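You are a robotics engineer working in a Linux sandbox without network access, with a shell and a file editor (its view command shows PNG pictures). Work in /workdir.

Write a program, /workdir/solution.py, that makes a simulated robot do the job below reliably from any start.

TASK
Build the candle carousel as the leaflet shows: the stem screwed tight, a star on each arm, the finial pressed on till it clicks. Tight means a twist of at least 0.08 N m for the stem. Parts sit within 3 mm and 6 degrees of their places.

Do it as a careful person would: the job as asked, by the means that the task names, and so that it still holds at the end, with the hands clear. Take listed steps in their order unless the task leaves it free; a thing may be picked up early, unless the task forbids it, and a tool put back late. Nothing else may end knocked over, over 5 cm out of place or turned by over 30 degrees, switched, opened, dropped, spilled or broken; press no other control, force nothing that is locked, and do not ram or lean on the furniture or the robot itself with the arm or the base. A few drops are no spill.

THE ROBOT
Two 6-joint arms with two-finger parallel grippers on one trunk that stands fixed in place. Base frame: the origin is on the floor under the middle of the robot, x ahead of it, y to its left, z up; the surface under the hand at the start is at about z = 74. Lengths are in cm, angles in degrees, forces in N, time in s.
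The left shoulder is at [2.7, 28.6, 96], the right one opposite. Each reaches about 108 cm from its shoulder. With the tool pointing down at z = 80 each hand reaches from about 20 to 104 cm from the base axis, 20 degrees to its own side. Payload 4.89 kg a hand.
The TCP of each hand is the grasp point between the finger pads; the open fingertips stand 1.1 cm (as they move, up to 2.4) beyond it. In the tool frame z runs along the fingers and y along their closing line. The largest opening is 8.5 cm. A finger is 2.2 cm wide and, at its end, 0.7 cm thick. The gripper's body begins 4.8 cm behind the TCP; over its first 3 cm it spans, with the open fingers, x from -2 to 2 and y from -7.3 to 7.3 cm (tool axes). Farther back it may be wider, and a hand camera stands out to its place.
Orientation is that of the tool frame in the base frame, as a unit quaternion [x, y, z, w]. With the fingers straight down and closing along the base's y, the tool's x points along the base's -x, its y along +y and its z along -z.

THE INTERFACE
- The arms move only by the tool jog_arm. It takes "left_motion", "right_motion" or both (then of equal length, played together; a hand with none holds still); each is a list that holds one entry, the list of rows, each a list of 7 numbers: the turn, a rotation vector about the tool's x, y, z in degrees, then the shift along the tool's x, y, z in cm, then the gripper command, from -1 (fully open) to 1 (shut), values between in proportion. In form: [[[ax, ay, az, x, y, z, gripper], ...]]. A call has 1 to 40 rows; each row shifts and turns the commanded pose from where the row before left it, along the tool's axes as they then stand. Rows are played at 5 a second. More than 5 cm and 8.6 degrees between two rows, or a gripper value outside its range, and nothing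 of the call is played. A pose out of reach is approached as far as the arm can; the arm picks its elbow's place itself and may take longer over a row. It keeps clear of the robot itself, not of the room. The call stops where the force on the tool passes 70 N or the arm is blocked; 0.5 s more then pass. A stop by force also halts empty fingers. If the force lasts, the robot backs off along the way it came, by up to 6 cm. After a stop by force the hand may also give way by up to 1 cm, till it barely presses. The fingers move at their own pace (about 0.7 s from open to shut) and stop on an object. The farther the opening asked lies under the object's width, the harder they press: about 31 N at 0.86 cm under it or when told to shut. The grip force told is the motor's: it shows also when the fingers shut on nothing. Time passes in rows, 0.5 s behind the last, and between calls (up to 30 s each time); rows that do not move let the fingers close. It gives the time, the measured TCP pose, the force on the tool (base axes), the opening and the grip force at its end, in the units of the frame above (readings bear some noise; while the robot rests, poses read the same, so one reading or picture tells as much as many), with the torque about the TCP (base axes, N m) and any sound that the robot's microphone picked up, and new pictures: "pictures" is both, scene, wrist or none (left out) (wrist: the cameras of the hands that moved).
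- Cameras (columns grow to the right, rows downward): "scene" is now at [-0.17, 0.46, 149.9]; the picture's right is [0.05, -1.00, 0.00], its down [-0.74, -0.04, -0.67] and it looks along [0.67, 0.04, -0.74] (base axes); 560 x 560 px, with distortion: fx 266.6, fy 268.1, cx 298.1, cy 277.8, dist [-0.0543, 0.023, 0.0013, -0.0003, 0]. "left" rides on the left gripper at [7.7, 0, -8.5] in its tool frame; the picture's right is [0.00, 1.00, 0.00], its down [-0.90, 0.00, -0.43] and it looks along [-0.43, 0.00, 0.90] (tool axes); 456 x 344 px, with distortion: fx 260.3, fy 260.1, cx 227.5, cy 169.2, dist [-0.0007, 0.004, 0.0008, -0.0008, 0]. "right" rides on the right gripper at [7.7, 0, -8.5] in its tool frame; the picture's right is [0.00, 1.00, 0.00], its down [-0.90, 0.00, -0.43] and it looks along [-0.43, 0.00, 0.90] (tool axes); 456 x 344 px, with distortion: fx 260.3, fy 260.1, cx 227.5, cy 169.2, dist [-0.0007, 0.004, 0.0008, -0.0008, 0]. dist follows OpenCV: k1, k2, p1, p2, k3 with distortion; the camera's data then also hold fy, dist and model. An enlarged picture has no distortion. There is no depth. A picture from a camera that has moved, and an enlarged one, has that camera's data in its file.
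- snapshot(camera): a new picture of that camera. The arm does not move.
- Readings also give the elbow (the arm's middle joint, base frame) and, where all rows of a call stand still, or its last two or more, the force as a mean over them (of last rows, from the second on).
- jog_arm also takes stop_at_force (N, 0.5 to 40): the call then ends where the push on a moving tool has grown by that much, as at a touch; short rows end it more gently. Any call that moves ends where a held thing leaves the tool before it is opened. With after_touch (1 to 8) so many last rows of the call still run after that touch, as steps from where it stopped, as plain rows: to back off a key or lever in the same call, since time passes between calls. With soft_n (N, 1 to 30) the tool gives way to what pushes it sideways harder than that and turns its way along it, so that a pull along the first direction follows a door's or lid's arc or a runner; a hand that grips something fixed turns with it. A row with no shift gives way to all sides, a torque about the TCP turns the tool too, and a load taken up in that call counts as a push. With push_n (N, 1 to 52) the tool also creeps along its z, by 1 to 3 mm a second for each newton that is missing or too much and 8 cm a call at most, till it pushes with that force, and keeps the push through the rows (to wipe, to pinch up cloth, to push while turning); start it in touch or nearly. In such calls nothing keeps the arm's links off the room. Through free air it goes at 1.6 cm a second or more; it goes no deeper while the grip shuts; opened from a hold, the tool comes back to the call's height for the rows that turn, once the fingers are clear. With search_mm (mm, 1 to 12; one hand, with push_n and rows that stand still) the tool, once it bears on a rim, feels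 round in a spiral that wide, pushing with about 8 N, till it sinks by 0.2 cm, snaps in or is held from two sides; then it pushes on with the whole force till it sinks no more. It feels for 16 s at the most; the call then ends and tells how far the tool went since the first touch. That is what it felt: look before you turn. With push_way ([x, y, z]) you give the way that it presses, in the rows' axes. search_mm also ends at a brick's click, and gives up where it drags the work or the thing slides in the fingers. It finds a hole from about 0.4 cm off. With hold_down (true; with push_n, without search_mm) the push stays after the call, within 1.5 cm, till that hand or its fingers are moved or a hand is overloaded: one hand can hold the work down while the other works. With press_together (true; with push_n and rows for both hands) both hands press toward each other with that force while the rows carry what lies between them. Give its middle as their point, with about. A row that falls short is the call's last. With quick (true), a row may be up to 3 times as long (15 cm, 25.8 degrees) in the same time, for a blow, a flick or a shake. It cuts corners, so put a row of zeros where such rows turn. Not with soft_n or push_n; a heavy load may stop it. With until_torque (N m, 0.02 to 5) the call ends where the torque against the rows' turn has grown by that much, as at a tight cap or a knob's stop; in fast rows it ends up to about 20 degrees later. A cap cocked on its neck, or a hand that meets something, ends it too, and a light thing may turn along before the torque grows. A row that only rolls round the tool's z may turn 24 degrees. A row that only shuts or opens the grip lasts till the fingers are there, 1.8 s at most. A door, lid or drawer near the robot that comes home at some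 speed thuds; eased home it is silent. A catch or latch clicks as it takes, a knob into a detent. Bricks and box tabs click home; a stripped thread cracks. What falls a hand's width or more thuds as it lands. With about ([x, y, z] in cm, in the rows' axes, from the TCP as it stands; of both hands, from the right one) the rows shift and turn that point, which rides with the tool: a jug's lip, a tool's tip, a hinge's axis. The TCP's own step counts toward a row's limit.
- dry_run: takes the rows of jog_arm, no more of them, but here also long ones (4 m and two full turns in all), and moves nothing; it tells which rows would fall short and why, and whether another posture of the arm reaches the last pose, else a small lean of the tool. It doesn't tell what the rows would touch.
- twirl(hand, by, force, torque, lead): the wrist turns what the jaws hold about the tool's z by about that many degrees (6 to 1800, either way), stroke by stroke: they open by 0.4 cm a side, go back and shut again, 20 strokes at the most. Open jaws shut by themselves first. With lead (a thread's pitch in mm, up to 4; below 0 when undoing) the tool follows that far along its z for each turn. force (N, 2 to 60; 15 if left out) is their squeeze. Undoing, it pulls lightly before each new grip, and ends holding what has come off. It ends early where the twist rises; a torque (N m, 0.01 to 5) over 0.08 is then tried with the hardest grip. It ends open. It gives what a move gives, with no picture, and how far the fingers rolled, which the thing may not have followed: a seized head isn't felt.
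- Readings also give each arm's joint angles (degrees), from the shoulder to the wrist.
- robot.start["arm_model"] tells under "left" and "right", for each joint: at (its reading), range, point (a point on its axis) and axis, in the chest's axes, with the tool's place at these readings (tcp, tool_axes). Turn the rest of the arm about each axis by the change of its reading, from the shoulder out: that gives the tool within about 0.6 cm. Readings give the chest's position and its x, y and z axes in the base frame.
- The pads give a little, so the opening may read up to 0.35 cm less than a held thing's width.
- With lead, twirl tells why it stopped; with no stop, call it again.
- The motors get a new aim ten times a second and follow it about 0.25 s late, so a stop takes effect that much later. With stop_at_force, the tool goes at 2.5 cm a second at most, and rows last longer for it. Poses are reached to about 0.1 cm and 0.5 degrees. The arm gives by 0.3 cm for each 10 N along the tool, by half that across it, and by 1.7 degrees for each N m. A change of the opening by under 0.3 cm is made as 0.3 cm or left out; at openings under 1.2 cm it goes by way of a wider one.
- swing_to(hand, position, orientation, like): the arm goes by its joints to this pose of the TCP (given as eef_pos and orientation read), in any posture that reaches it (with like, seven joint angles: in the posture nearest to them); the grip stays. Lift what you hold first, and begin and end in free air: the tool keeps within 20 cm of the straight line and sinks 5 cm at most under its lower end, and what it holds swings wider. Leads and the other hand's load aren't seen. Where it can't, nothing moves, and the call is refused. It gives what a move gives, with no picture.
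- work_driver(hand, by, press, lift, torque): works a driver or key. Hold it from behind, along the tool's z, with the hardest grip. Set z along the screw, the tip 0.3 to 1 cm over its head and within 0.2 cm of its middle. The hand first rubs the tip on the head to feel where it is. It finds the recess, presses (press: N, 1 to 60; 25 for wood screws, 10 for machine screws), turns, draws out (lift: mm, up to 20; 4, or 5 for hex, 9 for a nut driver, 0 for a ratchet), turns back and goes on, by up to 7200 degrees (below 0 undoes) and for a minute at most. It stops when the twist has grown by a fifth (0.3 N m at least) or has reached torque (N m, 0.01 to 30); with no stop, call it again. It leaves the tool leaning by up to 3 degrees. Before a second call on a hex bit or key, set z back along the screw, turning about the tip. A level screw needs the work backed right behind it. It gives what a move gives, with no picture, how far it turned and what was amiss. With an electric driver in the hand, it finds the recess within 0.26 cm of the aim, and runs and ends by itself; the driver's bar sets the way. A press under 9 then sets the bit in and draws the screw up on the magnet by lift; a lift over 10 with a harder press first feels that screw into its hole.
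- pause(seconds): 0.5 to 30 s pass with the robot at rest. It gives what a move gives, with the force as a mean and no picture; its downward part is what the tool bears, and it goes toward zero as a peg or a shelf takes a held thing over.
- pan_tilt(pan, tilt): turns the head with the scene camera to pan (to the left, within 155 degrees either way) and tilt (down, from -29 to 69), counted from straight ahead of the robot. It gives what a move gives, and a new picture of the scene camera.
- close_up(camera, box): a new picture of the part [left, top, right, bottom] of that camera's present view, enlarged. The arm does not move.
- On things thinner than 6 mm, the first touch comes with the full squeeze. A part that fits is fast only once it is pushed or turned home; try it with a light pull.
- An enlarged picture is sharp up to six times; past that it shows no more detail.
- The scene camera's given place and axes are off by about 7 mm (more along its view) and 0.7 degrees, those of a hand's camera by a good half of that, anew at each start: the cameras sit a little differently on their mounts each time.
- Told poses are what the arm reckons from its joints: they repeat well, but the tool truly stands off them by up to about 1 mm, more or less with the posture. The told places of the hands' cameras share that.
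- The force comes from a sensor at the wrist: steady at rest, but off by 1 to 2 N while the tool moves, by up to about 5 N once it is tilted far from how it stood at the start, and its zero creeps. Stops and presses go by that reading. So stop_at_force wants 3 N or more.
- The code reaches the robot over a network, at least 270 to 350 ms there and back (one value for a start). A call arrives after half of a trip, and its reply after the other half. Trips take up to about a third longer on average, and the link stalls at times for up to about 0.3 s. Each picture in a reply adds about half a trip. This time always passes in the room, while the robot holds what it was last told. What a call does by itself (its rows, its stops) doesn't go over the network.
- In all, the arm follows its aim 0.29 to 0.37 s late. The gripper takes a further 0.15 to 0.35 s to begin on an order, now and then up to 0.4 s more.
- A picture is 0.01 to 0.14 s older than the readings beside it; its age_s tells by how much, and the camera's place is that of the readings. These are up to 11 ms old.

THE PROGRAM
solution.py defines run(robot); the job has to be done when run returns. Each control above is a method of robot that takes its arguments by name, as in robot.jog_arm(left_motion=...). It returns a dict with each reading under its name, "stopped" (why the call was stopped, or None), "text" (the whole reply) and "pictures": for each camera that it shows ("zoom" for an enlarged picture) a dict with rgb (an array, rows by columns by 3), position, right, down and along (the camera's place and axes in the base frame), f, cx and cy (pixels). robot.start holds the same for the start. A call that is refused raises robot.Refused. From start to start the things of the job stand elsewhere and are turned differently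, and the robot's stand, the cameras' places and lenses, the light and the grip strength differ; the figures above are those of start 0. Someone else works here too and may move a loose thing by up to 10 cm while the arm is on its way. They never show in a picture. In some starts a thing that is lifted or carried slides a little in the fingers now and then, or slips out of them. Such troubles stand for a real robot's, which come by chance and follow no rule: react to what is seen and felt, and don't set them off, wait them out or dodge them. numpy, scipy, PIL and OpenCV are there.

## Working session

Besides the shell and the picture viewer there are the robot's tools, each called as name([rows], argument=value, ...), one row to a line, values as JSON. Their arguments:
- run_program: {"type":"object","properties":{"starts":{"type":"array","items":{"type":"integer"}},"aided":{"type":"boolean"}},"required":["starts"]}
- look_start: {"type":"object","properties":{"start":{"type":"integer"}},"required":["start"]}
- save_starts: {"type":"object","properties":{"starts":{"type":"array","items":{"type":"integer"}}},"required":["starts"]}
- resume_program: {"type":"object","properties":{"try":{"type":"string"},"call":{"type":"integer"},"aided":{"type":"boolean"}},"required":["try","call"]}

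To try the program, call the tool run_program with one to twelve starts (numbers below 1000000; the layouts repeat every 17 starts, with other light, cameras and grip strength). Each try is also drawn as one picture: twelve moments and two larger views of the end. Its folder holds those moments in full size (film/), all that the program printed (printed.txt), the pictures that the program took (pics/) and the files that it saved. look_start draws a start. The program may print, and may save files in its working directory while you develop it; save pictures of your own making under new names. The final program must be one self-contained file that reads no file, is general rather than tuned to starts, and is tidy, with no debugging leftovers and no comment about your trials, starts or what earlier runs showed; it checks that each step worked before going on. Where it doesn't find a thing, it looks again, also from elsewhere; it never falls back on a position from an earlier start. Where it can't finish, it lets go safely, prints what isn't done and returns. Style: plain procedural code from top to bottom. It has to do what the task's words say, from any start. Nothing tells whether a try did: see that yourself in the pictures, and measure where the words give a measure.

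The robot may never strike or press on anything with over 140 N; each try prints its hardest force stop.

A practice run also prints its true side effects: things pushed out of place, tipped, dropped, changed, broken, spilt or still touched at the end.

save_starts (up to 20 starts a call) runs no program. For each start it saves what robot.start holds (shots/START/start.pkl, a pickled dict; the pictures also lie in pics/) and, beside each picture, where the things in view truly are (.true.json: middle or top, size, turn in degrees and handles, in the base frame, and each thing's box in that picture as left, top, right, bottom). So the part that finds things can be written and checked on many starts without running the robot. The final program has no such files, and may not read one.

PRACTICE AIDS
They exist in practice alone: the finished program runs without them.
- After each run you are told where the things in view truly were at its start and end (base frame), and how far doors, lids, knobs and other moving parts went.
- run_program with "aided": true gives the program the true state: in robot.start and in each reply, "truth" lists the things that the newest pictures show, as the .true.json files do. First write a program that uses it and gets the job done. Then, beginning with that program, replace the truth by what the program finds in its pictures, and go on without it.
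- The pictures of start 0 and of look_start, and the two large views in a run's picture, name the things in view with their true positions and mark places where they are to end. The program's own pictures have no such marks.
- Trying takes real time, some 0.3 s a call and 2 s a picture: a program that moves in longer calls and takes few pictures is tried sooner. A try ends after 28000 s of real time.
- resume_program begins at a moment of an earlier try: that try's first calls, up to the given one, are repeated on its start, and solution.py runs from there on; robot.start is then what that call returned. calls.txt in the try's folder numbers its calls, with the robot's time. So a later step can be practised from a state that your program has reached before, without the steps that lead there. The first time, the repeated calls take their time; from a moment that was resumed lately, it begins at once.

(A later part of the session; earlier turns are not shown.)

```bash
cd /workdir && cat src/00_head.py src/10_geom.py src/20_shapes.py
```

```text
"""Build the candle carousel in the order of its leaflet.

Things are spotted by colour in wide pictures of the hand cameras and then measured by
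matching their outlines to enlarged pictures. Lengths are in cm, angles in degrees,
and a pose is a 4 x 4 matrix in the robot's base frame.
"""

from itertools import product

import cv2
import numpy as np
from numpy.linalg import inv, norm
from scipy.spatial.transform import Rotation

HANDS = ("left", "right")
TABLE = 74.0
UP = np.array([0.0, 0.0, 1.0])

# What the program knows as it goes: the robot, its last reading, and where things are.
STATE = {}


class Setback(Exception):
    """A step did not work out."""


# ---------------------------------------------------------------- geometry


def turn(vector):
    """The rotation matrix of a rotation vector."""
    return Rotation.from_rotvec(vector, degrees=True).as_matrix()


def turn_vector(axes):
    return Rotation.from_matrix(axes).as_rotvec(degrees=True)


def frame(place=(0, 0, 0), axes=np.eye(3)):
    pose = np.eye(4)
    pose[:3, :3], pose[:3, 3] = axes, place
    return pose


def upright(place, yaw=0.0):
    return frame(place, turn([0, 0, yaw]))


def spun(pose, yaw):
    """A pose turned about its own z."""
    return pose @ upright((0, 0, 0), yaw)


def shifted(pose, shift):
    return frame(pose[:3, 3] + shift, pose[:3, :3])


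def moved(pose, about, change):
    """A pose shifted by change[:3] and turned by change[3:], both in the frame about."""
    return about @ frame(change[:3], turn(change[3:])) @ inv(about) @ pose


def carry(pose, points):
    return np.asarray(points, float) @ pose[:3, :3].T + pose[:3, 3]


def heading(angle):
    return np.array([np.cos(np.radians(angle)), np.sin(np.radians(angle)), 0.0])


def azimuth(vector):
    return float(np.degrees(np.arctan2(vector[1], vector[0])))


def yaw_of(pose):
    return azimuth(pose[:3, 0])


def tilt_of(pose):
    return float(np.degrees(np.arccos(np.clip(pose[2, 2], -1, 1))))


def wrap(angle, period=360.0):
    return (angle + period / 2) % period - period / 2


def flat_distance(a, b):
    return float(np.hypot(a[0] - b[0], a[1] - b[1]))


def first(option):
    return option[0]


def spread(reach, step):
    """Evenly spaced values from -reach to reach, the smallest first."""
    return sorted(np.arange(-(reach // step), reach // step + 1) * step, key=abs)


# ---------------------------------------------------------------- the shapes of the parts
# A shape stands on its origin. Its edges are rings (x, y, z, radius), the sides of round
# walls (x, y, z0, r0, z1, r1) and lines; solids (x, y, inner, outer, z0, z1) hide edges.


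def lathe(profile, x=0.0, y=0.0, smooth=()):
    """A round piece from its (radius, height) corners; the smooth ones show no ring."""
    sides = [(r0, z0, r1, z1) for (r0, z0), (r1, z1) in zip(profile, profile[1:]) if z1 > z0]
    return {"rings": [(x, y, z, r) for k, (r, z) in enumerate(profile) if k not in smooth],
            "walls": [(x, y, z0, r0, z1, r1) for r0, z0, r1, z1 in sides if z1 - z0 > 0.15],
            "solids": [(x, y, 0, min(r0, r1), z0, z1) for r0, z0, r1, z1 in sides]}


def polyline(corners):
    return {"lines": list(zip(corners, corners[1:]))}


def join(*pieces):
    """One shape out of several pieces, with a cloud of points that marks its extent."""
    shape = {key: [item for piece in pieces for item in piece.get(key, ())]
             for key in ("rings", "walls", "lines", "solids")}
    points = [r * heading(angle) + [x, y, z] for x, y, z, r in shape["rings"] for angle in range(0, 360, 45)]
    points += [end for line in shape["lines"] for end in line]
    points += [(x, y, z) for x, y, z0, _, z1, _ in shape["walls"] for z in np.arange(z1, z0, -1.5)]
    shape["points"] = np.array(points)
    shape["middle"] = shape["points"].mean(axis=0)
    return shape


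def base_shape():
    pieces = [lathe([(7.17, 0.23), (7.17, 0.77), (7.06, 0.9)]), lathe([(1.3, 0.9), (1.2, 1.6)]),
              lathe([(0.3, 1.6), (0.3, 2.5), (0.17, 2.7)], smooth=(1,))]
    for x, y, _ in (cup[:3, 3] for cup in CUPS):
        corners = [(0.9, 2.31), (1.42, 2.31), (1.49, 2.25), (1.49, 1.985), (0.9, 1.98)]
        pieces.append({"rings": [(x, y, z, r) for z, r in corners], "solids": [(x, y, 1.97, 2.3, 0.8, 1.47)]})
    return join(*pieces)


def tea_light_shape():
    return join(lathe([(1.9, 0), (1.9, 1.5), (1.835, 1.5)]))


def stem_shape():
    return join(lathe([(1.09, 0), (1.09, 1.29), (0.75, 1.9), (0.75, 9.95), (0.7, 10)], smooth=(2,)),
                lathe([(0.25, 10), (0.25, 14.9), (0.13, 15.1)], smooth=(1, 2)))


def crown_shape():
    pieces = [lathe([(0.8, 0), (0.8, 1.735), (0.74, 1.8), (0.295, 1.8)])]
    for pin in PINS:
        x, y, _ = pin[:3, 3]
        pieces += [lathe([(0.595, 0), (0.595, 0.32)], x, y),
                   lathe([(0.2, 0.32), (0.2, 1.28), (0.07, 1.5)], x, y, smooth=(1, 2))]
        pieces += [polyline(carry(pin, [(-5.6, side, -0.02), (-0.6, side, -0.02)])) for side in (-0.22, 0.22)]
    return join(*pieces)


def star_shape():
    """The sleeve with the star hanging on its +x side."""
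    corners = [(0.92, radius * np.sin(angle), radius * np.cos(angle) - 2.72)
               for angle, radius in zip(np.radians(np.arange(36, 360, 36)), [0.79, 1.8] * 5)]
    strap = [(0.14, 1.01), (0.14, -1.3)], [(-0.14, -1.3), (-0.14, 1.01), (0.14, 1.01)]
    ends = [[(0.92, y, z) for y, z in side] for side in strap]
    return join(lathe([(0.62, 0), (0.62, 1.34), (0.56, 1.4), (0.25, 1.4)]), polyline(ends[0] + corners + ends[1]))


def fan_shape():
    blade = [(0.8, 0.215), (4.3, 1.14), (4.8, 0.55), (4.8, -0.55), (4.3, -1.14), (0.8, -0.215)]
    blade = [(along, across, 0.674 + 0.45 * across) for along, across in blade]
    return join(lathe([(0.8, 0.9), (0.8, 2.335), (0.74, 2.4), (0.295, 2.4)], smooth=(0,)),
                *[polyline(carry(upright((0, 0, 0), yaw), blade)) for yaw in range(0, 360, 45)])


def finial_shape():
    return join(lathe([(0.7, 0), (0.7, 0.68)]),
                lathe([(0.69, 0.74), (0.73, 1.68), (0.45, 2.05), (0.08, 2.6)], smooth=(1, 2)))


def fingertip(gap):
    """How far the fingertips stand beyond the TCP at an opening."""
    return float(np.sqrt(5.749 ** 2 - (gap / 2 - 0.57) ** 2) - 3.32)


def pad_shape(gap, side):
    """The edges of one finger pad in the tool frame, as its hand's camera sees them."""
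    tip = fingertip(gap)
    face, front, back = (side * (gap / 2 + depth) for depth in (-0.019, 0.158, 0.66))
    return join({"lines": [((1.1, front, tip - 0.6), (1.1, front, tip - 2.9)),
                           ((1.1, back, tip - 0.6), (1.1, back, tip - 2.9)),
                           ((1.1, front, tip - 3.7), (1.1, back, tip - 3.7)),
                           ((1.05, front, tip - 0.22), (1.05, back, tip - 0.22)),
                           ((-1.055, face, tip - 0.6), (-1.055, face, tip - 3.2)),
                           ((0.5, face, tip), (-0.5, face, tip))]})


# The seats of the tea lights on the base, and of the stars on the crown.
CUPS = [upright(4.4 * heading(yaw) + 0.9 * UP, yaw) for yaw in (0, 120, 240)]
PINS = [upright(6.4 * heading(yaw) + 0.32 * UP, yaw) for yaw in (0, 120, 240)]

# For each kind of part: the hand that takes it, its width in the fingers, the height on it
# of the pads' lowest corner, after what turn it looks the same (period; 0 if it is round) and
# fits again (pitch), how high over the table it waits, how far it slides onto its seat, and
# at what tilts it can lie.
PARTS = {
    "base": dict(shape=base_shape(), width=0.6, low=1.7, period=120, rest=0.0, entry=0.0),
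    "tea light": dict(shape=tea_light_shape(), hand="right", width=3.8, low=0.55, period=0, pitch=15,
                      rest=0.0, entry=0.6, lies=(0, 90)),
    "stem": dict(shape=stem_shape(), hand="left", width=1.5, low=8.55, period=0, pitch=15,
                 rest=1.2, entry=0.8, lies=(0, 92)),
    "crown": dict(shape=crown_shape(), hand="left", width=1.6, low=0.6, period=120, pitch=120,
                  rest=1.2, entry=5.1, lies=(0,)),
    "star": dict(shape=star_shape(), hand="right", width=1.24, low=0.25, period=360, pitch=360,
                 rest=6.3, entry=1.6, lies=(90, -71)),
    "fan": dict(shape=fan_shape(), hand="left", width=1.6, low=1.25, period=45, pitch=15,
                rest=1.2, entry=3.3, lies=(0,), shade=[(0, 0, 0, 4.8, 0.4, 0.95)]),
    "finial": dict(shape=finial_shape(), hand="right", width=1.46, low=0.3, period=0, pitch=15,
                   rest=0.0, entry=0.7, lies=(0, 90)),
    "board": dict(shape=join(lathe([(2.0, 0), (2.0, 1.2)])), rest=0.0),
    "post": dict(shape=join(lathe([(0.6, 1.2), (0.6, 7.3)])), rest=0.0),
}


def board(pose, length):
    """A board that runs along the y of a pose, as two rows of small round pieces."""
    return [("board", pose @ frame((x, y, 0))) for x in (-1.7, 1.7) for y in np.linspace(-1, 1, 11) * (length / 2 - 1.6)]


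def extent(kind, pose):
    return carry(pose, PARTS[kind]["shape"]["points"])


def middle_of(kind, pose):
    return carry(pose, PARTS[kind]["shape"]["middle"])


def is_lying(pose):
    return tilt_of(pose) > 25
```

```bash
cd /workdir && cat src/30_edges.py src/40_colour.py
```

```text
# ---------------------------------------------------------------- matching shapes to pictures


def make_view(picture, camera):
    """A picture with its camera's pose, its colour gradients and what blocks its sight."""
    rgb = picture["rgb"].astype(np.float32)
    grey = rgb.mean(axis=2)
    planes = np.dstack([grey, 0.7 * (rgb[..., 0] - rgb[..., 2]), 0.7 * (rgb[..., 0] - rgb[..., 1])])
    planes = cv2.GaussianBlur(planes, (0, 0), 1.0)
    scale = 8 * (cv2.GaussianBlur(grey, (0, 0), 8) + 25)[..., None]
    return {"rgb": rgb, "camera": camera, "f": picture["f"], "middle": np.array([picture["cx"], picture["cy"]]),
            "gx": cv2.Sobel(planes, cv2.CV_32F, 1, 0) / scale, "gy": cv2.Sobel(planes, cv2.CV_32F, 0, 1) / scale,
            "boxes": [], "screens": []}


def project(view, points):
    local = (np.asarray(points, float) - view["camera"][:3, 3]) @ view["camera"][:3, :3]
    return view["middle"] + view["f"] * local[..., :2] / np.maximum(local[..., 2:], 0.5)


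def sample(image, pixels):
    pixels = pixels.astype(np.float32)
    return cv2.remap(image, pixels[..., 0], pixels[..., 1], cv2.INTER_LINEAR)


def behind_solids(points, eye, pose, solids):
    """Which points the solids of a shape at this pose hide from the eye."""
    x, y, inner, outer, low, high = np.array(solids, float).reshape(-1, 6).T[:, :, None]
    points, eye = carry(inv(pose), points), carry(inv(pose), eye)
    px, py, (dx, dy, dz) = points[:, 0] - x, points[:, 1] - y, (eye - points + 1e-9).T

    def stretch_within(radius):
        a, b = dx ** 2 + dy ** 2, px * dx + py * dy
        root = np.sqrt(np.maximum(b ** 2 - a * (px ** 2 + py ** 2 - radius ** 2), 0))
        return (-b - root) / a, (-b + root) / a

    faces = (low + 0.012 - points[:, 2]) / dz, (high - 0.012 - points[:, 2]) / dz
    wall, hole = stretch_within(outer - 0.012), stretch_within(inner)
    enter = np.maximum(np.maximum(np.minimum(*faces), wall[0]), 0.003)
    leave = np.minimum(np.minimum(np.maximum(*faces), wall[1]), 1.0)
    return ((enter < leave) & ((enter < hole[0]) | (leave > hole[1]))).any(axis=0)


def behind_boxes(points, eye, pose, boxes):
    """Which points these boxes, each two opposite corners in the frame pose, hide from the eye."""
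    points, eye = carry(inv(pose), points), carry(inv(pose), eye)
    faces = (np.array(boxes)[:, :, None] - points) / (eye - points + 1e-9)
    enter, leave = faces.min(axis=1).max(axis=-1), faces.max(axis=1).min(axis=-1)
    return (np.maximum(enter, 0.003) < np.minimum(leave, 1.0)).any(axis=0)


def outline(shape, pose, view, spacing=5.0):
    """The visible edges of a shape: points in its own frame, their pixels and their normals."""
    eye = carry(inv(pose), view["camera"][:3, 3])
    step = spacing * norm(eye - shape["middle"]) / view["f"]
    points, ways, lines = [], [], list(shape["lines"])
    for x, y, z, radius in shape["rings"]:
        count = max(6, int(2 * np.pi * radius / step))
        angles = np.arange(count) * 2 * np.pi / count
        cos, sin = np.cos(angles), np.sin(angles)
        points.append(np.column_stack([x + radius * cos, y + radius * sin, z + 0 * cos]))
        ways.append(np.column_stack([-sin, cos, 0 * cos]))
    for x, y, z0, r0, z1, r1 in shape["walls"]:
        cosine = (r0 + (r1 - r0) * (eye[2] - z0) / (z1 - z0)) / max(flat_distance(eye, (x, y)), 1e-6)
        for side in (-1, 1) if abs(cosine) < 1 else ():
            out = heading(azimuth(eye - [x, y, 0]) + side * np.degrees(np.arccos(cosine)))
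            lines.append((r0 * out + [x, y, z0], r1 * out + [x, y, z1]))
    for start, end in lines:
        along = np.subtract(end, start)
        count = max(1, int(norm(along) / step))
        points.append(start + np.outer((np.arange(count) + 0.5) / count, along))
        ways.append(np.tile(along / norm(along), (count, 1)))
    points, ways = np.vstack(points), np.vstack(ways)
    placed, eye = carry(pose, points), view["camera"][:3, 3]
    pixels = project(view, placed)
    tangents = project(view, carry(pose, points + 0.01 * ways)) - pixels
    normals = tangents[:, ::-1] * [-1, 1] / (norm(tangents, axis=1, keepdims=True) + 1e-9)
    keep = ((pixels > 4) & (pixels < np.array(view["rgb"].shape[1::-1]) - 5)).all(axis=1)
    for where, solids in [(pose, shape["solids"])] + view["screens"]:
        keep[keep] = ~behind_solids(placed[keep], eye, where, solids)
    for where, boxes in view["boxes"]:
        keep[keep] = ~behind_boxes(placed[keep], eye, where, boxes)
    return points[keep], pixels[keep], normals[keep]


def edge_strength(gx, gy, nx, ny):
    """How fast the colour changes along a normal, and how much faster than across it."""
    along, across = norm(gx * nx + gy * ny, axis=-1), norm(gy * nx - gx * ny, axis=-1)
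    return along, np.maximum(along - across - 0.004, 0)


def nearest_edges(view, pixels, normals, reach):
    """For each outline point the offset along its normal to the likeliest edge, and its weight."""
    offsets = np.arange(-2.5 * reach - 1, 2.5 * reach + 1.01, 0.5 if reach < 3 else 1.0)
    spots = pixels[:, None] + normals[:, None] * offsets[:, None]
    tangents = (normals[:, ::-1] * [1, -1])[:, None]
    gx, gy = (sum(sample(view[key], spots + k * tangents) for k in (-1.5, 0, 1.5)) / 3 for key in ("gx", "gy"))
    along, clear = edge_strength(gx, gy, normals[:, :1, None], normals[:, 1:, None])
    before, here, after = along[:, :-2], along[:, 1:-1], along[:, 2:]
    weights = ((here >= before) & (here > after)) * (clear / (clear + 0.02))[:, 1:-1]
    fine = 0.5 * (offsets[1] - offsets[0]) * (after - before) / np.maximum(2 * here - before - after, 1e-9)
    best = np.argmax(weights * np.exp(-0.5 * (offsets[1:-1] / reach) ** 2), axis=1)
    rows = np.arange(len(pixels))
    return offsets[1:-1][best] + np.clip(fine[rows, best], -1, 1), weights[rows, best]


def support(shape, pose, view):
    """The share of a shape's outline that a view bears out, from 0 to 1."""
    _, pixels, normals = outline(shape, pose, view)
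    if len(pixels) == 0:
        return 0.0
    offsets, weights = nearest_edges(view, pixels, normals, 1.2)
    return float(np.sum(weights * np.exp(-0.5 * (offsets / 1.2) ** 2)) / (len(pixels) + 10))


def refine(pairs, prior, about, slack, start=None, reaches=(5, 3.5, 2.5, 1.7, 1.2, 1.2)):
    """Fit one pose to (shape, view) pairs, beginning at the prior or at another start.

    slack tells how far the pose may be off the prior along and about the axes of the frame about."""
    slack = np.maximum(np.array(slack, float), 1e-4)
    offset = np.eye(4) if start is None else inv(about) @ start @ inv(prior) @ about
    change = np.concatenate([offset[:3, 3], turn_vector(offset[:3, :3])])
    for reach in reaches:
        pose = moved(prior, about, change)
        nudged = [moved(prior, about, change + 0.01 * unit) for unit in np.eye(6)]
        slopes, offsets, weights = [np.zeros((0, 6))], [[]], [[]]
        for shape, view in pairs:
            points, pixels, normals = outline(shape, pose, view, 3.0 + 1.5 * reach)
            if len(points) >= 10:
                offset, weight = nearest_edges(view, pixels, normals, reach)
                slopes.append(np.column_stack([((project(view, carry(other, points)) - pixels) * normals).sum(axis=1)
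                                               for other in nudged]) / 0.01)
                offsets.append(offset)
                weights.append(weight * min(1.0, 100 / len(points)))
        slopes, offsets, weights = np.vstack(slopes), np.concatenate(offsets), np.concatenate(weights)
        step = np.zeros(6)
        for _ in range(6):
            trust = weights / (1 + ((offsets - slopes @ step) / (0.7 * reach)) ** 2) ** 2
            step = np.linalg.solve((slopes.T * trust) @ slopes + np.diag(slack ** -2),
                                   slopes.T @ (trust * offsets) - change / slack ** 2)
        change = change + step
    return moved(prior, about, change)


def coarse_edges(view):
    """For each of twelve directions a half-size, padded map of where such edges are."""
    if "coarse" not in view:
        view["coarse"] = []
        for angle in np.arange(12) * np.pi / 12:
            clear = edge_strength(view["gx"], view["gy"], float(np.cos(angle)), float(np.sin(angle)))[1]
            strong = cv2.dilate(cv2.blur(clear / (clear + 0.03), (2, 2)), np.ones((4, 4), np.uint8))[::2, ::2]
            view["coarse"].append(np.pad(cv2.blur(strong, (2, 2)) - 0.6 * cv2.blur(strong, (13, 13)), 120))
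    return view["coarse"]


def best_slide(shape, pose, view, reach):
    """How well a shape fits when slid across the view by up to reach, and that slide."""
    camera, maps = view["camera"], coarse_edges(view)
    pixel = 2 * (carry(pose, shape["middle"]) - camera[:3, 3]) @ camera[:3, 2] / view["f"]
    span = int(np.clip(reach / pixel, 1, 120))
    _, pixels, normals = outline(shape, pose, view, 10.0)
    ways = np.round(np.arctan2(normals[:, 1], normals[:, 0]) * 12 / np.pi).astype(int) % 12
    total = np.zeros((2 * span + 1, 2 * span + 1), np.float32)
    for (u, v), way in zip(np.round(pixels / 2).astype(int) + 120, ways):
        total += maps[way][v - span:v + span + 1, u - span:u + span + 1]
    _, score, _, spot = cv2.minMaxLoc(total)
    return score / (len(pixels) + 10), camera[:3, :2] @ (np.array(spot) - span) * pixel


def match(shape, view, guesses, reach, slack, about=None, tries=3):
    """The pose near one of the guesses that a view bears out best, and its support.

    slack holds in the frame about on the shape; without one, in upright axes at its middle."""
    def pivot(pose):
        return frame(carry(pose, shape["middle"])) if about is None else pose @ about

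    def fit(guess, start):
        pose = refine([(shape, view)], guess, pivot(guess), slack, start)
        return support(shape, pose, view), pose, guess

    slides = sorted(((*best_slide(shape, guess, view, reach), guess) for guess in guesses), key=first, reverse=True)
    best = max([fit(guesses[0], None)] + [fit(guess, shifted(guess, shift)) for _, shift, guess in slides[:tries]],
               key=first)
    # A fit that rests on part of the outline only is shaken loose by small turns.
    for hop in np.diag([0, 0, 0, 3, 3, 5] * (np.array(slack) > 2))[3:]:
        for sign in (1, -1) if hop.any() and best[0] > 0.25 else ():
            best = max(best, fit(best[2], moved(best[1], pivot(best[1]), sign * hop)), key=first)
    return best[1], best[0]


# ---------------------------------------------------------------- spotting things by colour
# A chart is the table seen from above, at some height, in cells of CELL cm.

CELL = 0.4
CHART = np.stack(np.meshgrid(np.arange(50, 112, CELL), np.arange(-66, 60, CELL), indexing="ij"), axis=-1)


def colours(view):
    """How much each pixel looks like each material."""
    red, green, blue = np.moveaxis(np.log(cv2.GaussianBlur(view["rgb"], (0, 0), 0.7) + 4), 2, 0)
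    ruddy, yellow = red - green, green - blue

    def rising(value, low, high):
        return np.clip((value - low) / (high - low), 0, 1)

    table = rising(-ruddy - yellow, 0.12, 0.26)
    return {"table": table, "other": 1 - table,
            "wax": rising(ruddy, 0.45, 0.75) * rising(-yellow, -0.4, -0.25),
            "brass": rising(yellow, 0.42, 0.68),
            "warm": rising(yellow, 0.0, 0.35),
            "wood": rising(yellow, 0.1, 0.24) * rising(-yellow, -0.7, -0.55)}


def chart(view, material, height):
    if (material, height) not in view["charts"]:
        places = np.dstack([CHART, np.full(CHART.shape[:2], TABLE + height)])
        view["charts"][material, height] = sample(view["colours"][material], project(view, places))
    return view["charts"][material, height]


def blank(image, pixels):
    """Set an image to zero round some pixels and between them."""
    hull = cv2.convexHull(np.round(np.clip(pixels, -2000, 2000)).astype(np.int32))
    cv2.fillConvexPoly(image, hull, 0)
    cv2.polylines(image, [hull], True, 0, 5)


def paint_out(views, points):
    """Take a thing that has been found out of the views, so that it is not taken for another."""
    for view in views:
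        for material in ("wax", "brass", "warm"):
            blank(view["colours"][material], project(view, points))
        view["charts"] = {}


def circle(radius, height, angles=range(0, 360, 30)):
    return [radius * heading(angle) + height * UP for angle in angles]


def patterns():
    """For each thing groups of (weight, material, points) that add up to about 1 where it stands."""
    plank = [(x, y, 0.7) for x in (-3, 0, 3) for y in np.linspace(-10.4, 10.4, 8)]
    border = [(x, y, 0.7) for x in (-4.6, 4.6) for y in range(-9, 10, 6)] + [(0, y, 0.7) for y in (-12, 12)] * 4
    arms = [point for radius in np.arange(0.5, 6.6, 0.75) for point in circle(radius, 1.5, (0, 120, 240))]
    gaps = [point for radius in (2, 4, 6) for point in circle(radius, 1.5, (25, 95, 145, 215, 265, 335))]
    shaft = [point for height in (1.5, 3, 5, 7, 9, 10.8) for point in circle(0.3, height, (90, 270))]
    beside = [point for height in (3, 5, 7, 9, 10.8) for point in circle(1.8, height, (90, 270))]
    return {
        "base": [(1, "brass", circle(6.8, 0.5) + circle(3, 0.5, range(0, 360, 60))), (-1, "brass", circle(8.0, 0.5))],
        "tea light": [(1, "wax", circle(1.3, 1.4)), (-1, "wax", circle(2.5, 1.4))],
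        "stem": [(0.6, "brass", shaft), (-0.6, "brass", beside),
                 (0.5, "brass", circle(0.8, 1.5)), (-0.5, "brass", circle(1.8, 1.5))],
        "crown": [(1, "brass", arms), (-1, "brass", gaps)],
        "fan": [(1.2, "brass", circle(2, 1.8) + circle(4.2, 1.8, range(0, 360, 20))), (-1.2, "brass", circle(5.6, 1.8))],
        "finial": [(1, "warm", circle(0.3, 0.6, (90, 270)) + circle(0.3, 1.4, (90, 270))),
                   (-1.5, "other", circle(2.2, 1.0) + circle(3.0, 1.0))],
        "stand": [(1, "wood", plank), (-1, "brass", plank), (-1, "warm", border)],
    }


def spot(views, pattern, yaws, allowed):
    """The likeliest pose on the table of a pattern among the allowed cells, or None."""
    best = (0.3, None)
    for view in views:
        for yaw in yaws:
            score = np.zeros(CHART.shape[:2], np.float32)
            for weight, material, points in pattern:
                for x, y, height in np.array(points) @ turn([0, 0, yaw]).T:
                    cells = -round(x / CELL), -round(y / CELL)
                    score += weight / len(points) * np.roll(chart(view, material, round(height, 1)), cells, (0, 1))
            _, top, _, (column, row) = cv2.minMaxLoc(cv2.GaussianBlur(score, (0, 0), 0.5) * allowed)
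            if top > best[0]:
                best = (top, upright([*CHART[row, column], TABLE], yaw))
    return best[1]


def bare_table(views):
    """The cells where some view shows the bare table."""
    return cv2.medianBlur(np.max([chart(view, "table", 0.0) for view in views], axis=0), 3) > 0.5


def table_top(views):
    """The cells well inside the table top, with the gaps closed that things on it leave."""
    disc = cv2.getStructuringElement(cv2.MORPH_ELLIPSE, (61, 61))
    closed = cv2.morphologyEx(np.pad(bare_table(views), 35).astype(np.uint8), cv2.MORPH_CLOSE, disc)
    return cv2.erode(closed, np.ones((5, 5), np.uint8))[35:-35, 35:-35]
```

```bash
cd /workdir && cat src/50_arms.py src/60_look.py
```

```text
# ---------------------------------------------------------------- moving the arms

DOWN = np.diag([-1.0, 1.0, -1.0])
OPEN = 8.5
TOOL_LENGTH = 24.2
SIDE = {"left": 1, "right": -1}


def call(control, **arguments):
    try:
        reply = getattr(STATE["robot"], control)(**arguments)
    except STATE["robot"].Refused as refusal:
        raise Setback(f"{control} was refused: {refusal}") from refusal
    if "left_eef_pos" in reply:
        STATE["reading"] = reply
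    return reply


def tool(hand):
    reading = STATE["reading"]
    return frame(reading[hand + "_eef_pos"], Rotation.from_quat(reading[hand + "_orientation"]).as_matrix())


def opening(hand):
    return STATE["reading"][hand + "_finger_gap"]


def tool_axes(yaw, lean):
    """Fingers down, leaning forward by lean, with the camera behind them; yaw tells where forward is."""
    return turn([0, 0, yaw]) @ turn([0, -lean, 0]) @ DOWN


def shoulder(hand):
    return np.array([6.0, 42.0 * SIDE[hand], 96.0])


def attitude(hand, pose):
    """The bearing of the arm at a tool pose, and the pitch, side swing and roll of its wrist."""
    wrist = pose[:3, 3] - TOOL_LENGTH * pose[:3, 2] - shoulder(hand)
    bearing = azimuth(wrist) + SIDE[hand] * np.degrees(np.arcsin(13.3 / max(norm(wrist[:2]), 14.0)))
    wrist_turn = Rotation.from_matrix(turn([0, 0, -bearing]) @ pose[:3, :3] @ DOWN)
    return np.array([bearing, *wrist_turn.as_euler("YXZ", degrees=True)])


def bearing_to(hand, place):
    return attitude(hand, frame(place, DOWN))[0]


def wrist_joint(hand, pose):
    """Where the first two axes of the wrist meet at a tool pose."""
    bearing, pitch, _, _ = attitude(hand, pose)
    return pose[:3, 3] - TOOL_LENGTH * pose[:3, 2] - turn([0, 0, bearing]) @ turn([0, pitch, 0]) @ [10, 0, 0]


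def in_reach(hand, pose):
    bearing, _, swing, roll = attitude(hand, pose)
    joint = wrist_joint(hand, pose)
    stretch = np.hypot((joint - shoulder(hand)) @ heading(bearing), joint[2] - shoulder(hand)[2])
    return stretch < 80.3 and joint[2] > TABLE + 10 and abs(swing) < 62 and abs(roll) < 166


def is_steep(pose):
    """Whether a tool pose leans too far for its camera to look down on the work."""
    return pose[2, 2] > -0.8


def way(hand, start, goal, step=4.5):
    """Poses on the straight way to a goal, along which the wrist never rolls through its stop."""
    angles, shift = attitude(hand, start), goal[:3, 3] - start[:3, 3]
    change = attitude(hand, goal) - angles
    count = int(max(1, np.ceil(norm(shift) / step), np.ceil(np.abs(change).sum() / max(2.7, 1.8 * step))))
    poses = []
    for share in np.arange(1, count + 1) / count:
        bearing, *wrist = angles + share * change
        axes = turn([0, 0, bearing]) @ Rotation.from_euler("YXZ", wrist, degrees=True).as_matrix() @ DOWN
        poses.append(frame(start[:3, 3] + share * shift, axes))
    return poses


def follow(hand, poses, **options):
    """Take the tool through these poses; tells whether it got through without being stopped."""
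    steps = [inv(before) @ after for before, after in zip([tool(hand)] + poses, poses + poses[-1:])]
    grip = 1 - 2 * STATE["asked"][hand] / OPEN
    rows = [[*map(float, turn_vector(step[:3, :3])), *map(float, step[:3, 3]), grip] for step in steps]
    for row in range(0, len(rows), 40):
        stopped = call("jog_arm", **{hand + "_motion": [rows[row:row + 40]]}, **options)["stopped"]
        check_grip(hand)
        if stopped:
            return False
    return True


def move(hand, goal, step=4.5, **options):
    return follow(hand, way(hand, tool(hand), goal, step), **options)


def lift(hand, height, step=2.0):
    return move(hand, shifted(tool(hand), height * UP), step)


def lower(hand, stages, force=4):
    """Go straight down in stages of (depth, step); tells whether the way ended at a touch."""
    poses = [tool(hand)]
    for depth, step in stages:
        poses += way(hand, poses[-1], shifted(poses[-1], -depth * UP), step) if depth > 0 else []
    return len(poses) > 1 and not follow(hand, poses[1:], stop_at_force=force)


def set_fingers(hand, gap):
    STATE["asked"][hand] = min(gap, OPEN)
    call("jog_arm", **{hand + "_motion": [[[0.0] * 6 + [1 - 2 * STATE["asked"][hand] / OPEN]]]})


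def headroom(kind):
    """How far the hand rises from a grip till its fingertips are clear of the part."""
    return PARTS[kind]["shape"]["points"][:, 2].max() - PARTS[kind]["low"] + 1.0


def let_go(hand, set_down=False):
    kind, held = STATE["held"][hand]
    STATE["held"][hand] = None
    if set_down:
        lower(hand, [(tool(hand)[2, 3] - TABLE - 2.7, 0.3)])
    STATE["left at"] = tool(hand) @ held
    set_fingers(hand, STATE["gripped"][hand] + 1.0)
    lift(hand, headroom(kind) + 3.0)


def check_grip(hand):
    """If the load has slipped, set down what the fingers still have of it, and let go."""
    load = STATE["held"][hand]
    if load and opening(hand) < STATE["gripped"][hand] - 0.3:
        let_go(hand, set_down=opening(hand) > 0.15)
        raise Setback(f"the {load[0]} slipped out of the fingers")


def home_in(hand, goal, point, within):
    """Bring a point of the tool exactly over its place at the goal.

    The big joints move in steps of a millimetre, so the last bit is made up by the wrist."""
    for _ in range(4):
        now = tool(hand)
        miss = carry(goal, point) - carry(now, point)
        if norm(miss) > 0.16 or norm(turn_vector(now[:3, :3].T @ goal[:3, :3])) > 0.8:
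            move(hand, goal, 1.0)
        elif norm(miss[:2]) > within:
            joint, (bearing, pitch, _, _) = wrist_joint(hand, now), attitude(hand, now)
            axes = turn([0, 0, bearing]) @ turn([0, pitch, 0])[:, :2]
            levers = np.radians(np.cross(axes.T, carry(now, point) - joint))[:, :2]
            swing = np.clip(np.linalg.lstsq(levers.T, miss[:2], rcond=0.3)[0], -0.6, 0.6)
            follow(hand, [moved(now, frame(joint), [0, 0, 0, *axes @ swing])])
        else:
            return


def hand_body(gap):
    """Balls (x, y, z, radius) in the tool frame that enclose the hand at an opening."""
    tip, half = fingertip(gap), gap / 2
    finger = [(-0.6, half + 0.35, tip - 0.5, 0.55), (0.6, half + 0.35, tip - 0.5, 0.55),
              (0, half + 0.7, tip - 2.2, 1.2), (0, half + 1.2, tip - 4.6, 1.9), (0, half / 2 + 3.4, -6.5, 2.1)]
    palm = [(0, 0, -10, 4.0), (0, 0, -15, 4.5), (0, 0, -24, 6.5), (4.5, 0, -10.5, 2.5), (8.2, 0, -9.8, 2.8)]
    return np.array(palm + [(x, side * y, z, radius) for x, y, z, radius in finger for side in (-1, 1)])


def body(hand):
    """Balls in the tool frame that enclose the hand as it is, and its load."""
    balls = hand_body(max(opening(hand), STATE["asked"][hand]))
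    load = STATE["held"][hand]
    return np.vstack([balls, np.pad(extent(*load), ((0, 0), (0, 1)))]) if load else balls


def carousel():
    """The kinds and poses of the base and of the parts that are on it."""
    if STATE["base"] is None:
        return []
    return [("base", STATE["base"])] + [(kind, STATE["base"] @ seat) for kind, seat in STATE["built"]]


def obstacles(clear_of=None, also=()):
    """The things on the table as drums (x, y, radius, top), save those that stand at clear_of; last the table."""
    drums = []
    for kind, pose in [*STATE["loose"], *STATE["peg board"], *carousel(), *also]:
        if kind in ("base", "board"):
            for x, y, _, radius, _, top in PARTS[kind]["shape"]["solids"]:
                drums.append((*carry(pose, (x, y, 0))[:2], radius, pose[2, 3] + top))
        else:
            points, middle = extent(kind, pose), middle_of(kind, pose)
            drums.append((*middle[:2], norm(points[:, :2] - middle[:2], axis=1).max(), points[:, 2].max()))
    drums = [drum for drum in drums if clear_of is None or flat_distance(drum, clear_of) > drum[2]]
    return np.array(drums + [(0, 0, 1000, TABLE)])


def clearance(pose, balls, drums):
    """The least gap between balls that ride with the tool and the drums."""
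    centres, radii = carry(pose, balls[:, :3])[:, None], balls[:, 3:]
    beside = norm(centres[..., :2] - drums[:, :2], axis=2) - drums[:, 2]
    above = centres[..., 2] - drums[:, 3]
    outside = np.hypot(np.maximum(beside, 0), np.maximum(above, 0))
    return float(np.min(outside - radii, initial=np.inf))


def travel(hand, goal, gap=None, also=()):
    """Go to a goal in free air, rising over what is in the way. A load stays low for as long as it can."""
    start, drums, loaded = tool(hand), obstacles(also=also), STATE["held"][hand] is not None
    if gap is not None and not loaded:
        STATE["asked"][hand] = min(gap, OPEN)
    line, balls, levels = [start] + way(hand, start, goal, 1.5), body(hand), []
    for pose in line:
        level = min(pose[2, 3], start[2, 3]) if loaded else pose[2, 3]
        while level < 116 and clearance(shifted(pose, (level - pose[2, 3]) * UP), balls, drums) < 1.5:
            level += 0.5
        levels.append(level)
    levels = [max(levels[max(k - 1, 0):k + 2]) for k in range(len(line))]
    levels = np.minimum(np.maximum.accumulate(levels), np.maximum.accumulate(levels[::-1])[::-1])
    corners = [start] + [shifted(pose, (level - pose[2, 3]) * UP) for pose, level in zip(line, levels)] + [goal]
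    poses = [pose for before, after in zip(corners, corners[1:]) for pose in way(hand, before, after, 1.5)]
    if not follow(hand, poses if loaded else poses[::-3][::-1]) or norm(tool(hand)[:3, 3] - goal[:3, 3]) > 1.0:
        raise Setback(f"the {hand} hand did not get where it was sent")


def lookouts(hand):
    """Poses from which a hand overlooks the table; it waits at the first."""
    places = [(70, 29, 109, -4, 9), (74, 12, 106, 0, 5), (62, 36, 104, -10, 15), (84, 26, 101, 0, 10)]
    return [frame((x, SIDE[hand] * y, z), tool_axes(SIDE[hand] * yaw, lean)) for x, y, z, yaw, lean in places]


def park(hand):
    travel(hand, lookouts(hand)[0], OPEN)


# ---------------------------------------------------------------- looking with the hand cameras

LOOKS_ALONG = np.array([-0.43, 0.0, 0.903])
NOMINAL_MOUNT = frame((7.7, 0, -8.5), np.column_stack([(0, 1, 0), (-0.903, 0, -0.43), LOOKS_ALONG]))
SEEN, PLAINLY_SEEN = 0.35, 0.48


def finger_boxes(gap):
    """Boxes in the tool frame that enclose the fingers."""
    tip, half = fingertip(gap), gap / 2
    finger = [((-1.1, half + 0.04, tip - 3.8), (1.12, half + 0.7, tip + 0.02)),
              ((-0.9, half + 0.6, tip - 4.0), (0.9, half + 1.7, tip - 0.8)),
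              ((-2.0, half + 0.04, -12.0), (2.0, half + 3.2, tip - 3.8))]
    return [np.multiply(box, [1, side, 1]) for box in finger for side in (-1, 1)]


def close_up(hand, camera, points, margin):
    """An enlarged view of some points, with a margin round them, from a hand's camera at this pose."""
    wide = STATE["robot"].start["pictures"][hand]
    size = np.array(wide["rgb"].shape[1::-1])
    pixels = project({"camera": camera, "f": wide["f"], "middle": np.array([wide["cx"], wide["cy"]])}, points)
    pad = margin * wide["f"] / norm(np.mean(points, axis=0) - camera[:3, 3])
    low, high = np.clip(pixels.min(axis=0) - pad, 0, size), np.clip(pixels.max(axis=0) + pad, 0, size)
    half = size / 2 * max(1 / 6, *((high - low) / size))
    middle = np.clip((low + high) / 2, half, size - half)
    box = [float(edge) for edge in np.round([*(middle - half), *(middle + half)], 1)]
    return make_view(call("close_up", camera=hand, box=box)["pictures"]["zoom"], camera)


def calibrate(hand):
    """Find how a camera really sits on its hand, from where it sees the open finger pads."""
    pads = [pad_shape(opening(hand), side) for side in (-1, 1)]
    wide = make_view(call("snapshot", camera=hand)["pictures"][hand], NOMINAL_MOUNT)
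    slack = [1, 1, 1, 0.5, 0.5, 0.5]
    guesses = [frame(depth * LOOKS_ALONG) for depth in spread(1.5, 0.15)]
    rough, _ = match(join(*pads), wide, guesses, 1.6, slack, np.eye(4), tries=6)
    pairs = [(pad, close_up(hand, NOMINAL_MOUNT, carry(rough, pad["points"]), 0.3)) for pad in pads]
    fits = [refine(pairs, frame(rough[:3, 3] + depth * LOOKS_ALONG), np.eye(4), slack) for depth in spread(0.12, 0.06)]
    scores = [min(support(pad, fit, view) for pad, view in pairs) for fit in fits]
    STATE["mount"][hand] = inv(fits[np.argmax(scores)]) @ NOMINAL_MOUNT
    return max(scores) > 0.45


def look(hand, points, margin):
    """An enlarged view of some points that knows what the fingers hide."""
    view = close_up(hand, tool(hand) @ STATE["mount"][hand], points, margin)
    view["boxes"] = [(tool(hand), finger_boxes(opening(hand)))]
    return view


def viewpoint(hand, place, distance, swing=0, also=()):
    """A pose in reach and in free air from which the hand's camera looks at a place."""
    balls, drums = body(hand), obstacles(also=also)
    for back in np.arange(distance, 45, 3):
        for lean in (10, 20, 30, 40):
            axes = tool_axes(bearing_to(hand, place) + swing, lean)
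            pose = frame(place - axes @ (NOMINAL_MOUNT[:3, 3] + back * LOOKS_ALONG), axes)
            if in_reach(hand, pose) and clearance(pose, balls, drums) > 1.5:
                return pose
    raise Setback(f"the {hand} hand cannot get a view of the place")


def overlook(hand):
    view = make_view(call("snapshot", camera=hand)["pictures"][hand], tool(hand) @ STATE["mount"][hand])
    return {**view, "colours": colours(view), "charts": {}}


def survey(views):
    """Spot the things on the table in the views of both hands."""
    built, allowed = [kind for kind, _ in STATE["built"]], table_top(views)
    STATE["loose"] = []
    for kind, count, yaws in (("stand", 1, range(90, 270, 4)), ("base", 1, [0]), ("tea light", 3, [0]),
                              ("fan", 1, [0]), ("stem", 1, [0]), ("crown", 1, range(0, 120, 6)), ("finial", 1, [0])):
        for _ in range(count - built.count(kind)):
            pose = spot(views, patterns()[kind], yaws, allowed)
            if pose is None:
                break
            found = [(kind, pose)] if kind != "stand" else board(pose, 22) + [
                (name, pose @ frame((0, y, 0))) for name in ("post", "star") for y in (7, 0, -7)]
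            for name, place in found:
                STATE["loose"].append((name, shifted(place, PARTS[name]["rest"] * UP)))
                paint_out(views, extent(*STATE["loose"][-1]))
            for name, place in carousel() if kind == "base" else ():
                paint_out(views, extent(name, place) + pose[:3, 3] - STATE["base"][:3, 3])
    ends = [pose[:3, 3] for kind, pose in STATE["loose"] if kind in ("stem", "fan")]
    if len(ends) == 2 and abs(flat_distance(*ends) - 22) < 2:
        STATE["peg board"] = board(upright([*np.mean(ends, axis=0)[:2], TABLE], azimuth(ends[1] - ends[0]) + 90), 27)


def overview():
    """Park both hands and take their views of the table."""
    for hand in HANDS:
        park(hand)
    return [overlook(hand) for hand in HANDS]


def begin_step():
    """Survey the table, and keep the views to tell later what has changed."""
    STATE["views before"], STATE["taken"], STATE["left at"] = overview(), [], None
    survey(STATE["views before"])


def sightings(hand, kind):
    """Where things of a kind have been spotted. When these are used up, look again, also from elsewhere."""
    for lookout in [None] + lookouts(hand):
        if lookout is not None:
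            travel(hand, lookout, OPEN)
            survey([overlook(either) for either in HANDS])
        yield from [pose for name, pose in STATE["loose"] if name == kind]


def forget(pose):
    STATE["loose"] = [thing for thing in STATE["loose"] if thing[1] is not pose]


def screens(hand, kind, pose):
    """The solids that may hide a part: those of the carousel and of the hand's load, but not its own."""
    things = carousel()
    if STATE["held"][hand]:
        things.append((STATE["held"][hand][0], tool(hand) @ STATE["held"][hand][1]))
    things = [thing for thing in things if thing[0] != kind or norm(thing[1][:3, 3] - pose[:3, 3]) > 1.5]
    return [(place, PARTS[name]["shape"]["solids"] + PARTS[name].get("shade", [])) for name, place in things]


def look_at(hand, kind, pose, margin):
    """An enlarged view of a part that knows what hides it."""
    return {**look(hand, extent(kind, pose), margin), "screens": screens(hand, kind, pose)}


def slack_of(kind, pose, tilt):
    """How far a measured part may be off the guess, in upright axes."""
    if is_lying(pose):
        return [2, 2, 0.15, tilt, tilt, 5]
    return [2, 2, 0.15, tilt, tilt, 5 if PARTS[kind]["period"] else 0]


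def sight(hand, kind, guess, reach, spin=0.0, tilt=0.3, least=SEEN):
    """Measure a part that is within reach of a guess, spun and tilted by up to so much; None if it isn't there."""
    yaws = spread(spin if is_lying(guess) else min(spin, PARTS[kind]["period"] / 2), 4)
    view = look_at(hand, kind, guess, reach + (1.0 if kind == "star" else 0.4))
    away = heading(azimuth(guess[:3, 3] - view["camera"][:3, 3]))
    guesses = [moved(guess @ frame(axes=turn([0, tip, 0])), frame(guess[:3, 3]), [*step * away, 0, 0, yaw])
               for yaw in yaws for step in spread(reach, 0.6) for tip in spread(tilt if kind == "star" else 0, 2)]
    pose, score = match(PARTS[kind]["shape"], view, guesses, reach, slack_of(kind, guess, tilt))
    return pose if score > least else None


def measure_load(hand):
    """Measure how the part lies in the fingers now, since it may have slid; returns its pose."""
    kind, held = STATE["held"][hand]
    part, pose = PARTS[kind], tool(hand) @ held
    view = look_at(hand, kind, pose, 0.9)
    about = upright((part["low"] + 0.6) * UP, azimuth(held[1, :3]) - 90)
    guesses = [moved(pose, pose @ about, [0, 0, -drop, 0, tip, yaw])
               for tip in spread(20, 4) for yaw in spread(12 if part["period"] else 0, 4) for drop in (0, 0.4)]
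    slack = np.array([1, 0.05, 1, 1, 10, 4 if part["period"] else 0])
    fit = match(part["shape"], view, guesses, 0.9, slack, about)
    if kind in ("stem", "star", "finial"):
        # One camera tells the distance of a slim part poorly, so that is kept unless another fits clearly better.
        ray = carry(inv(pose @ about), view["camera"][:3, 3])
        slack[2 if abs(ray[2]) > 1.4 * abs(ray[0]) else 0] = 0.003
        kept = match(part["shape"], view, guesses, 0.9, slack, about)
        fit = fit if fit[1] > kept[1] + 0.1 else kept
    if fit[1] < SEEN:
        raise Setback(f"the {kind} can't be made out in the fingers")
    STATE["held"][hand] = (kind, inv(tool(hand)) @ fit[0])
    return fit[0]


def seat_of(kind):
    """Where a part that has been put on sits, in the frame of the base; None before that."""
    return next((seat for name, seat in STATE["built"] if name == kind), None)


def note_seat(kind, seat):
    """Note where a part on the base sits now; the stars go round with the crown."""
    change, riders = seat @ inv(seat_of(kind)), ("crown", "star") if kind == "crown" else (kind,)
    STATE["built"] = [(name, change @ old if name in riders else old) for name, old in STATE["built"]]


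def measure_base(hand):
    """Measure the base again, together with the stem once that is tight; tells whether it is still there."""
    pose = sight(hand, "base", STATE["base"], 0.6, spin=4, tilt=0.1)
    if pose is None:
        return False
    STATE["base"] = pose
    if STATE["tight"]:
        stem = pose @ seat_of("stem")
        stem = refine([(PARTS["stem"]["shape"], look_at(hand, "stem", stem, 0.6))], stem, stem,
                      [0.02, 0.02, 0.02, 0.2, 0.2, 0], reaches=(3, 2, 1.2, 1.2))
        STATE["base"] = stem @ inv(seat_of("stem"))
    return True


def measure_crown(hand):
    """Measure the crown on the stem, where it spins and rocks freely; tells whether it is still there."""
    pose = sight(hand, "crown", STATE["base"] @ seat_of("crown"), 0.5, spin=60, tilt=3)
    if pose is not None:
        note_seat("crown", inv(STATE["base"]) @ pose)
    return pose is not None


def find_base(hand):
    """Find the base, wherever it has been moved to."""
    yaw = 0 if STATE["base"] is None else yaw_of(STATE["base"])
    for guess in sightings(hand, "base"):
        forget(guess)
        STATE["base"] = upright(guess[:3, 3], yaw)
        travel(hand, viewpoint(hand, guess[:3, 3], 24))
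        pose = sight(hand, "base", STATE["base"], 1.8, spin=60, tilt=0.1)
        if pose is not None:
            STATE["base"] = pose
            return
    raise Setback("the base was not found")
```

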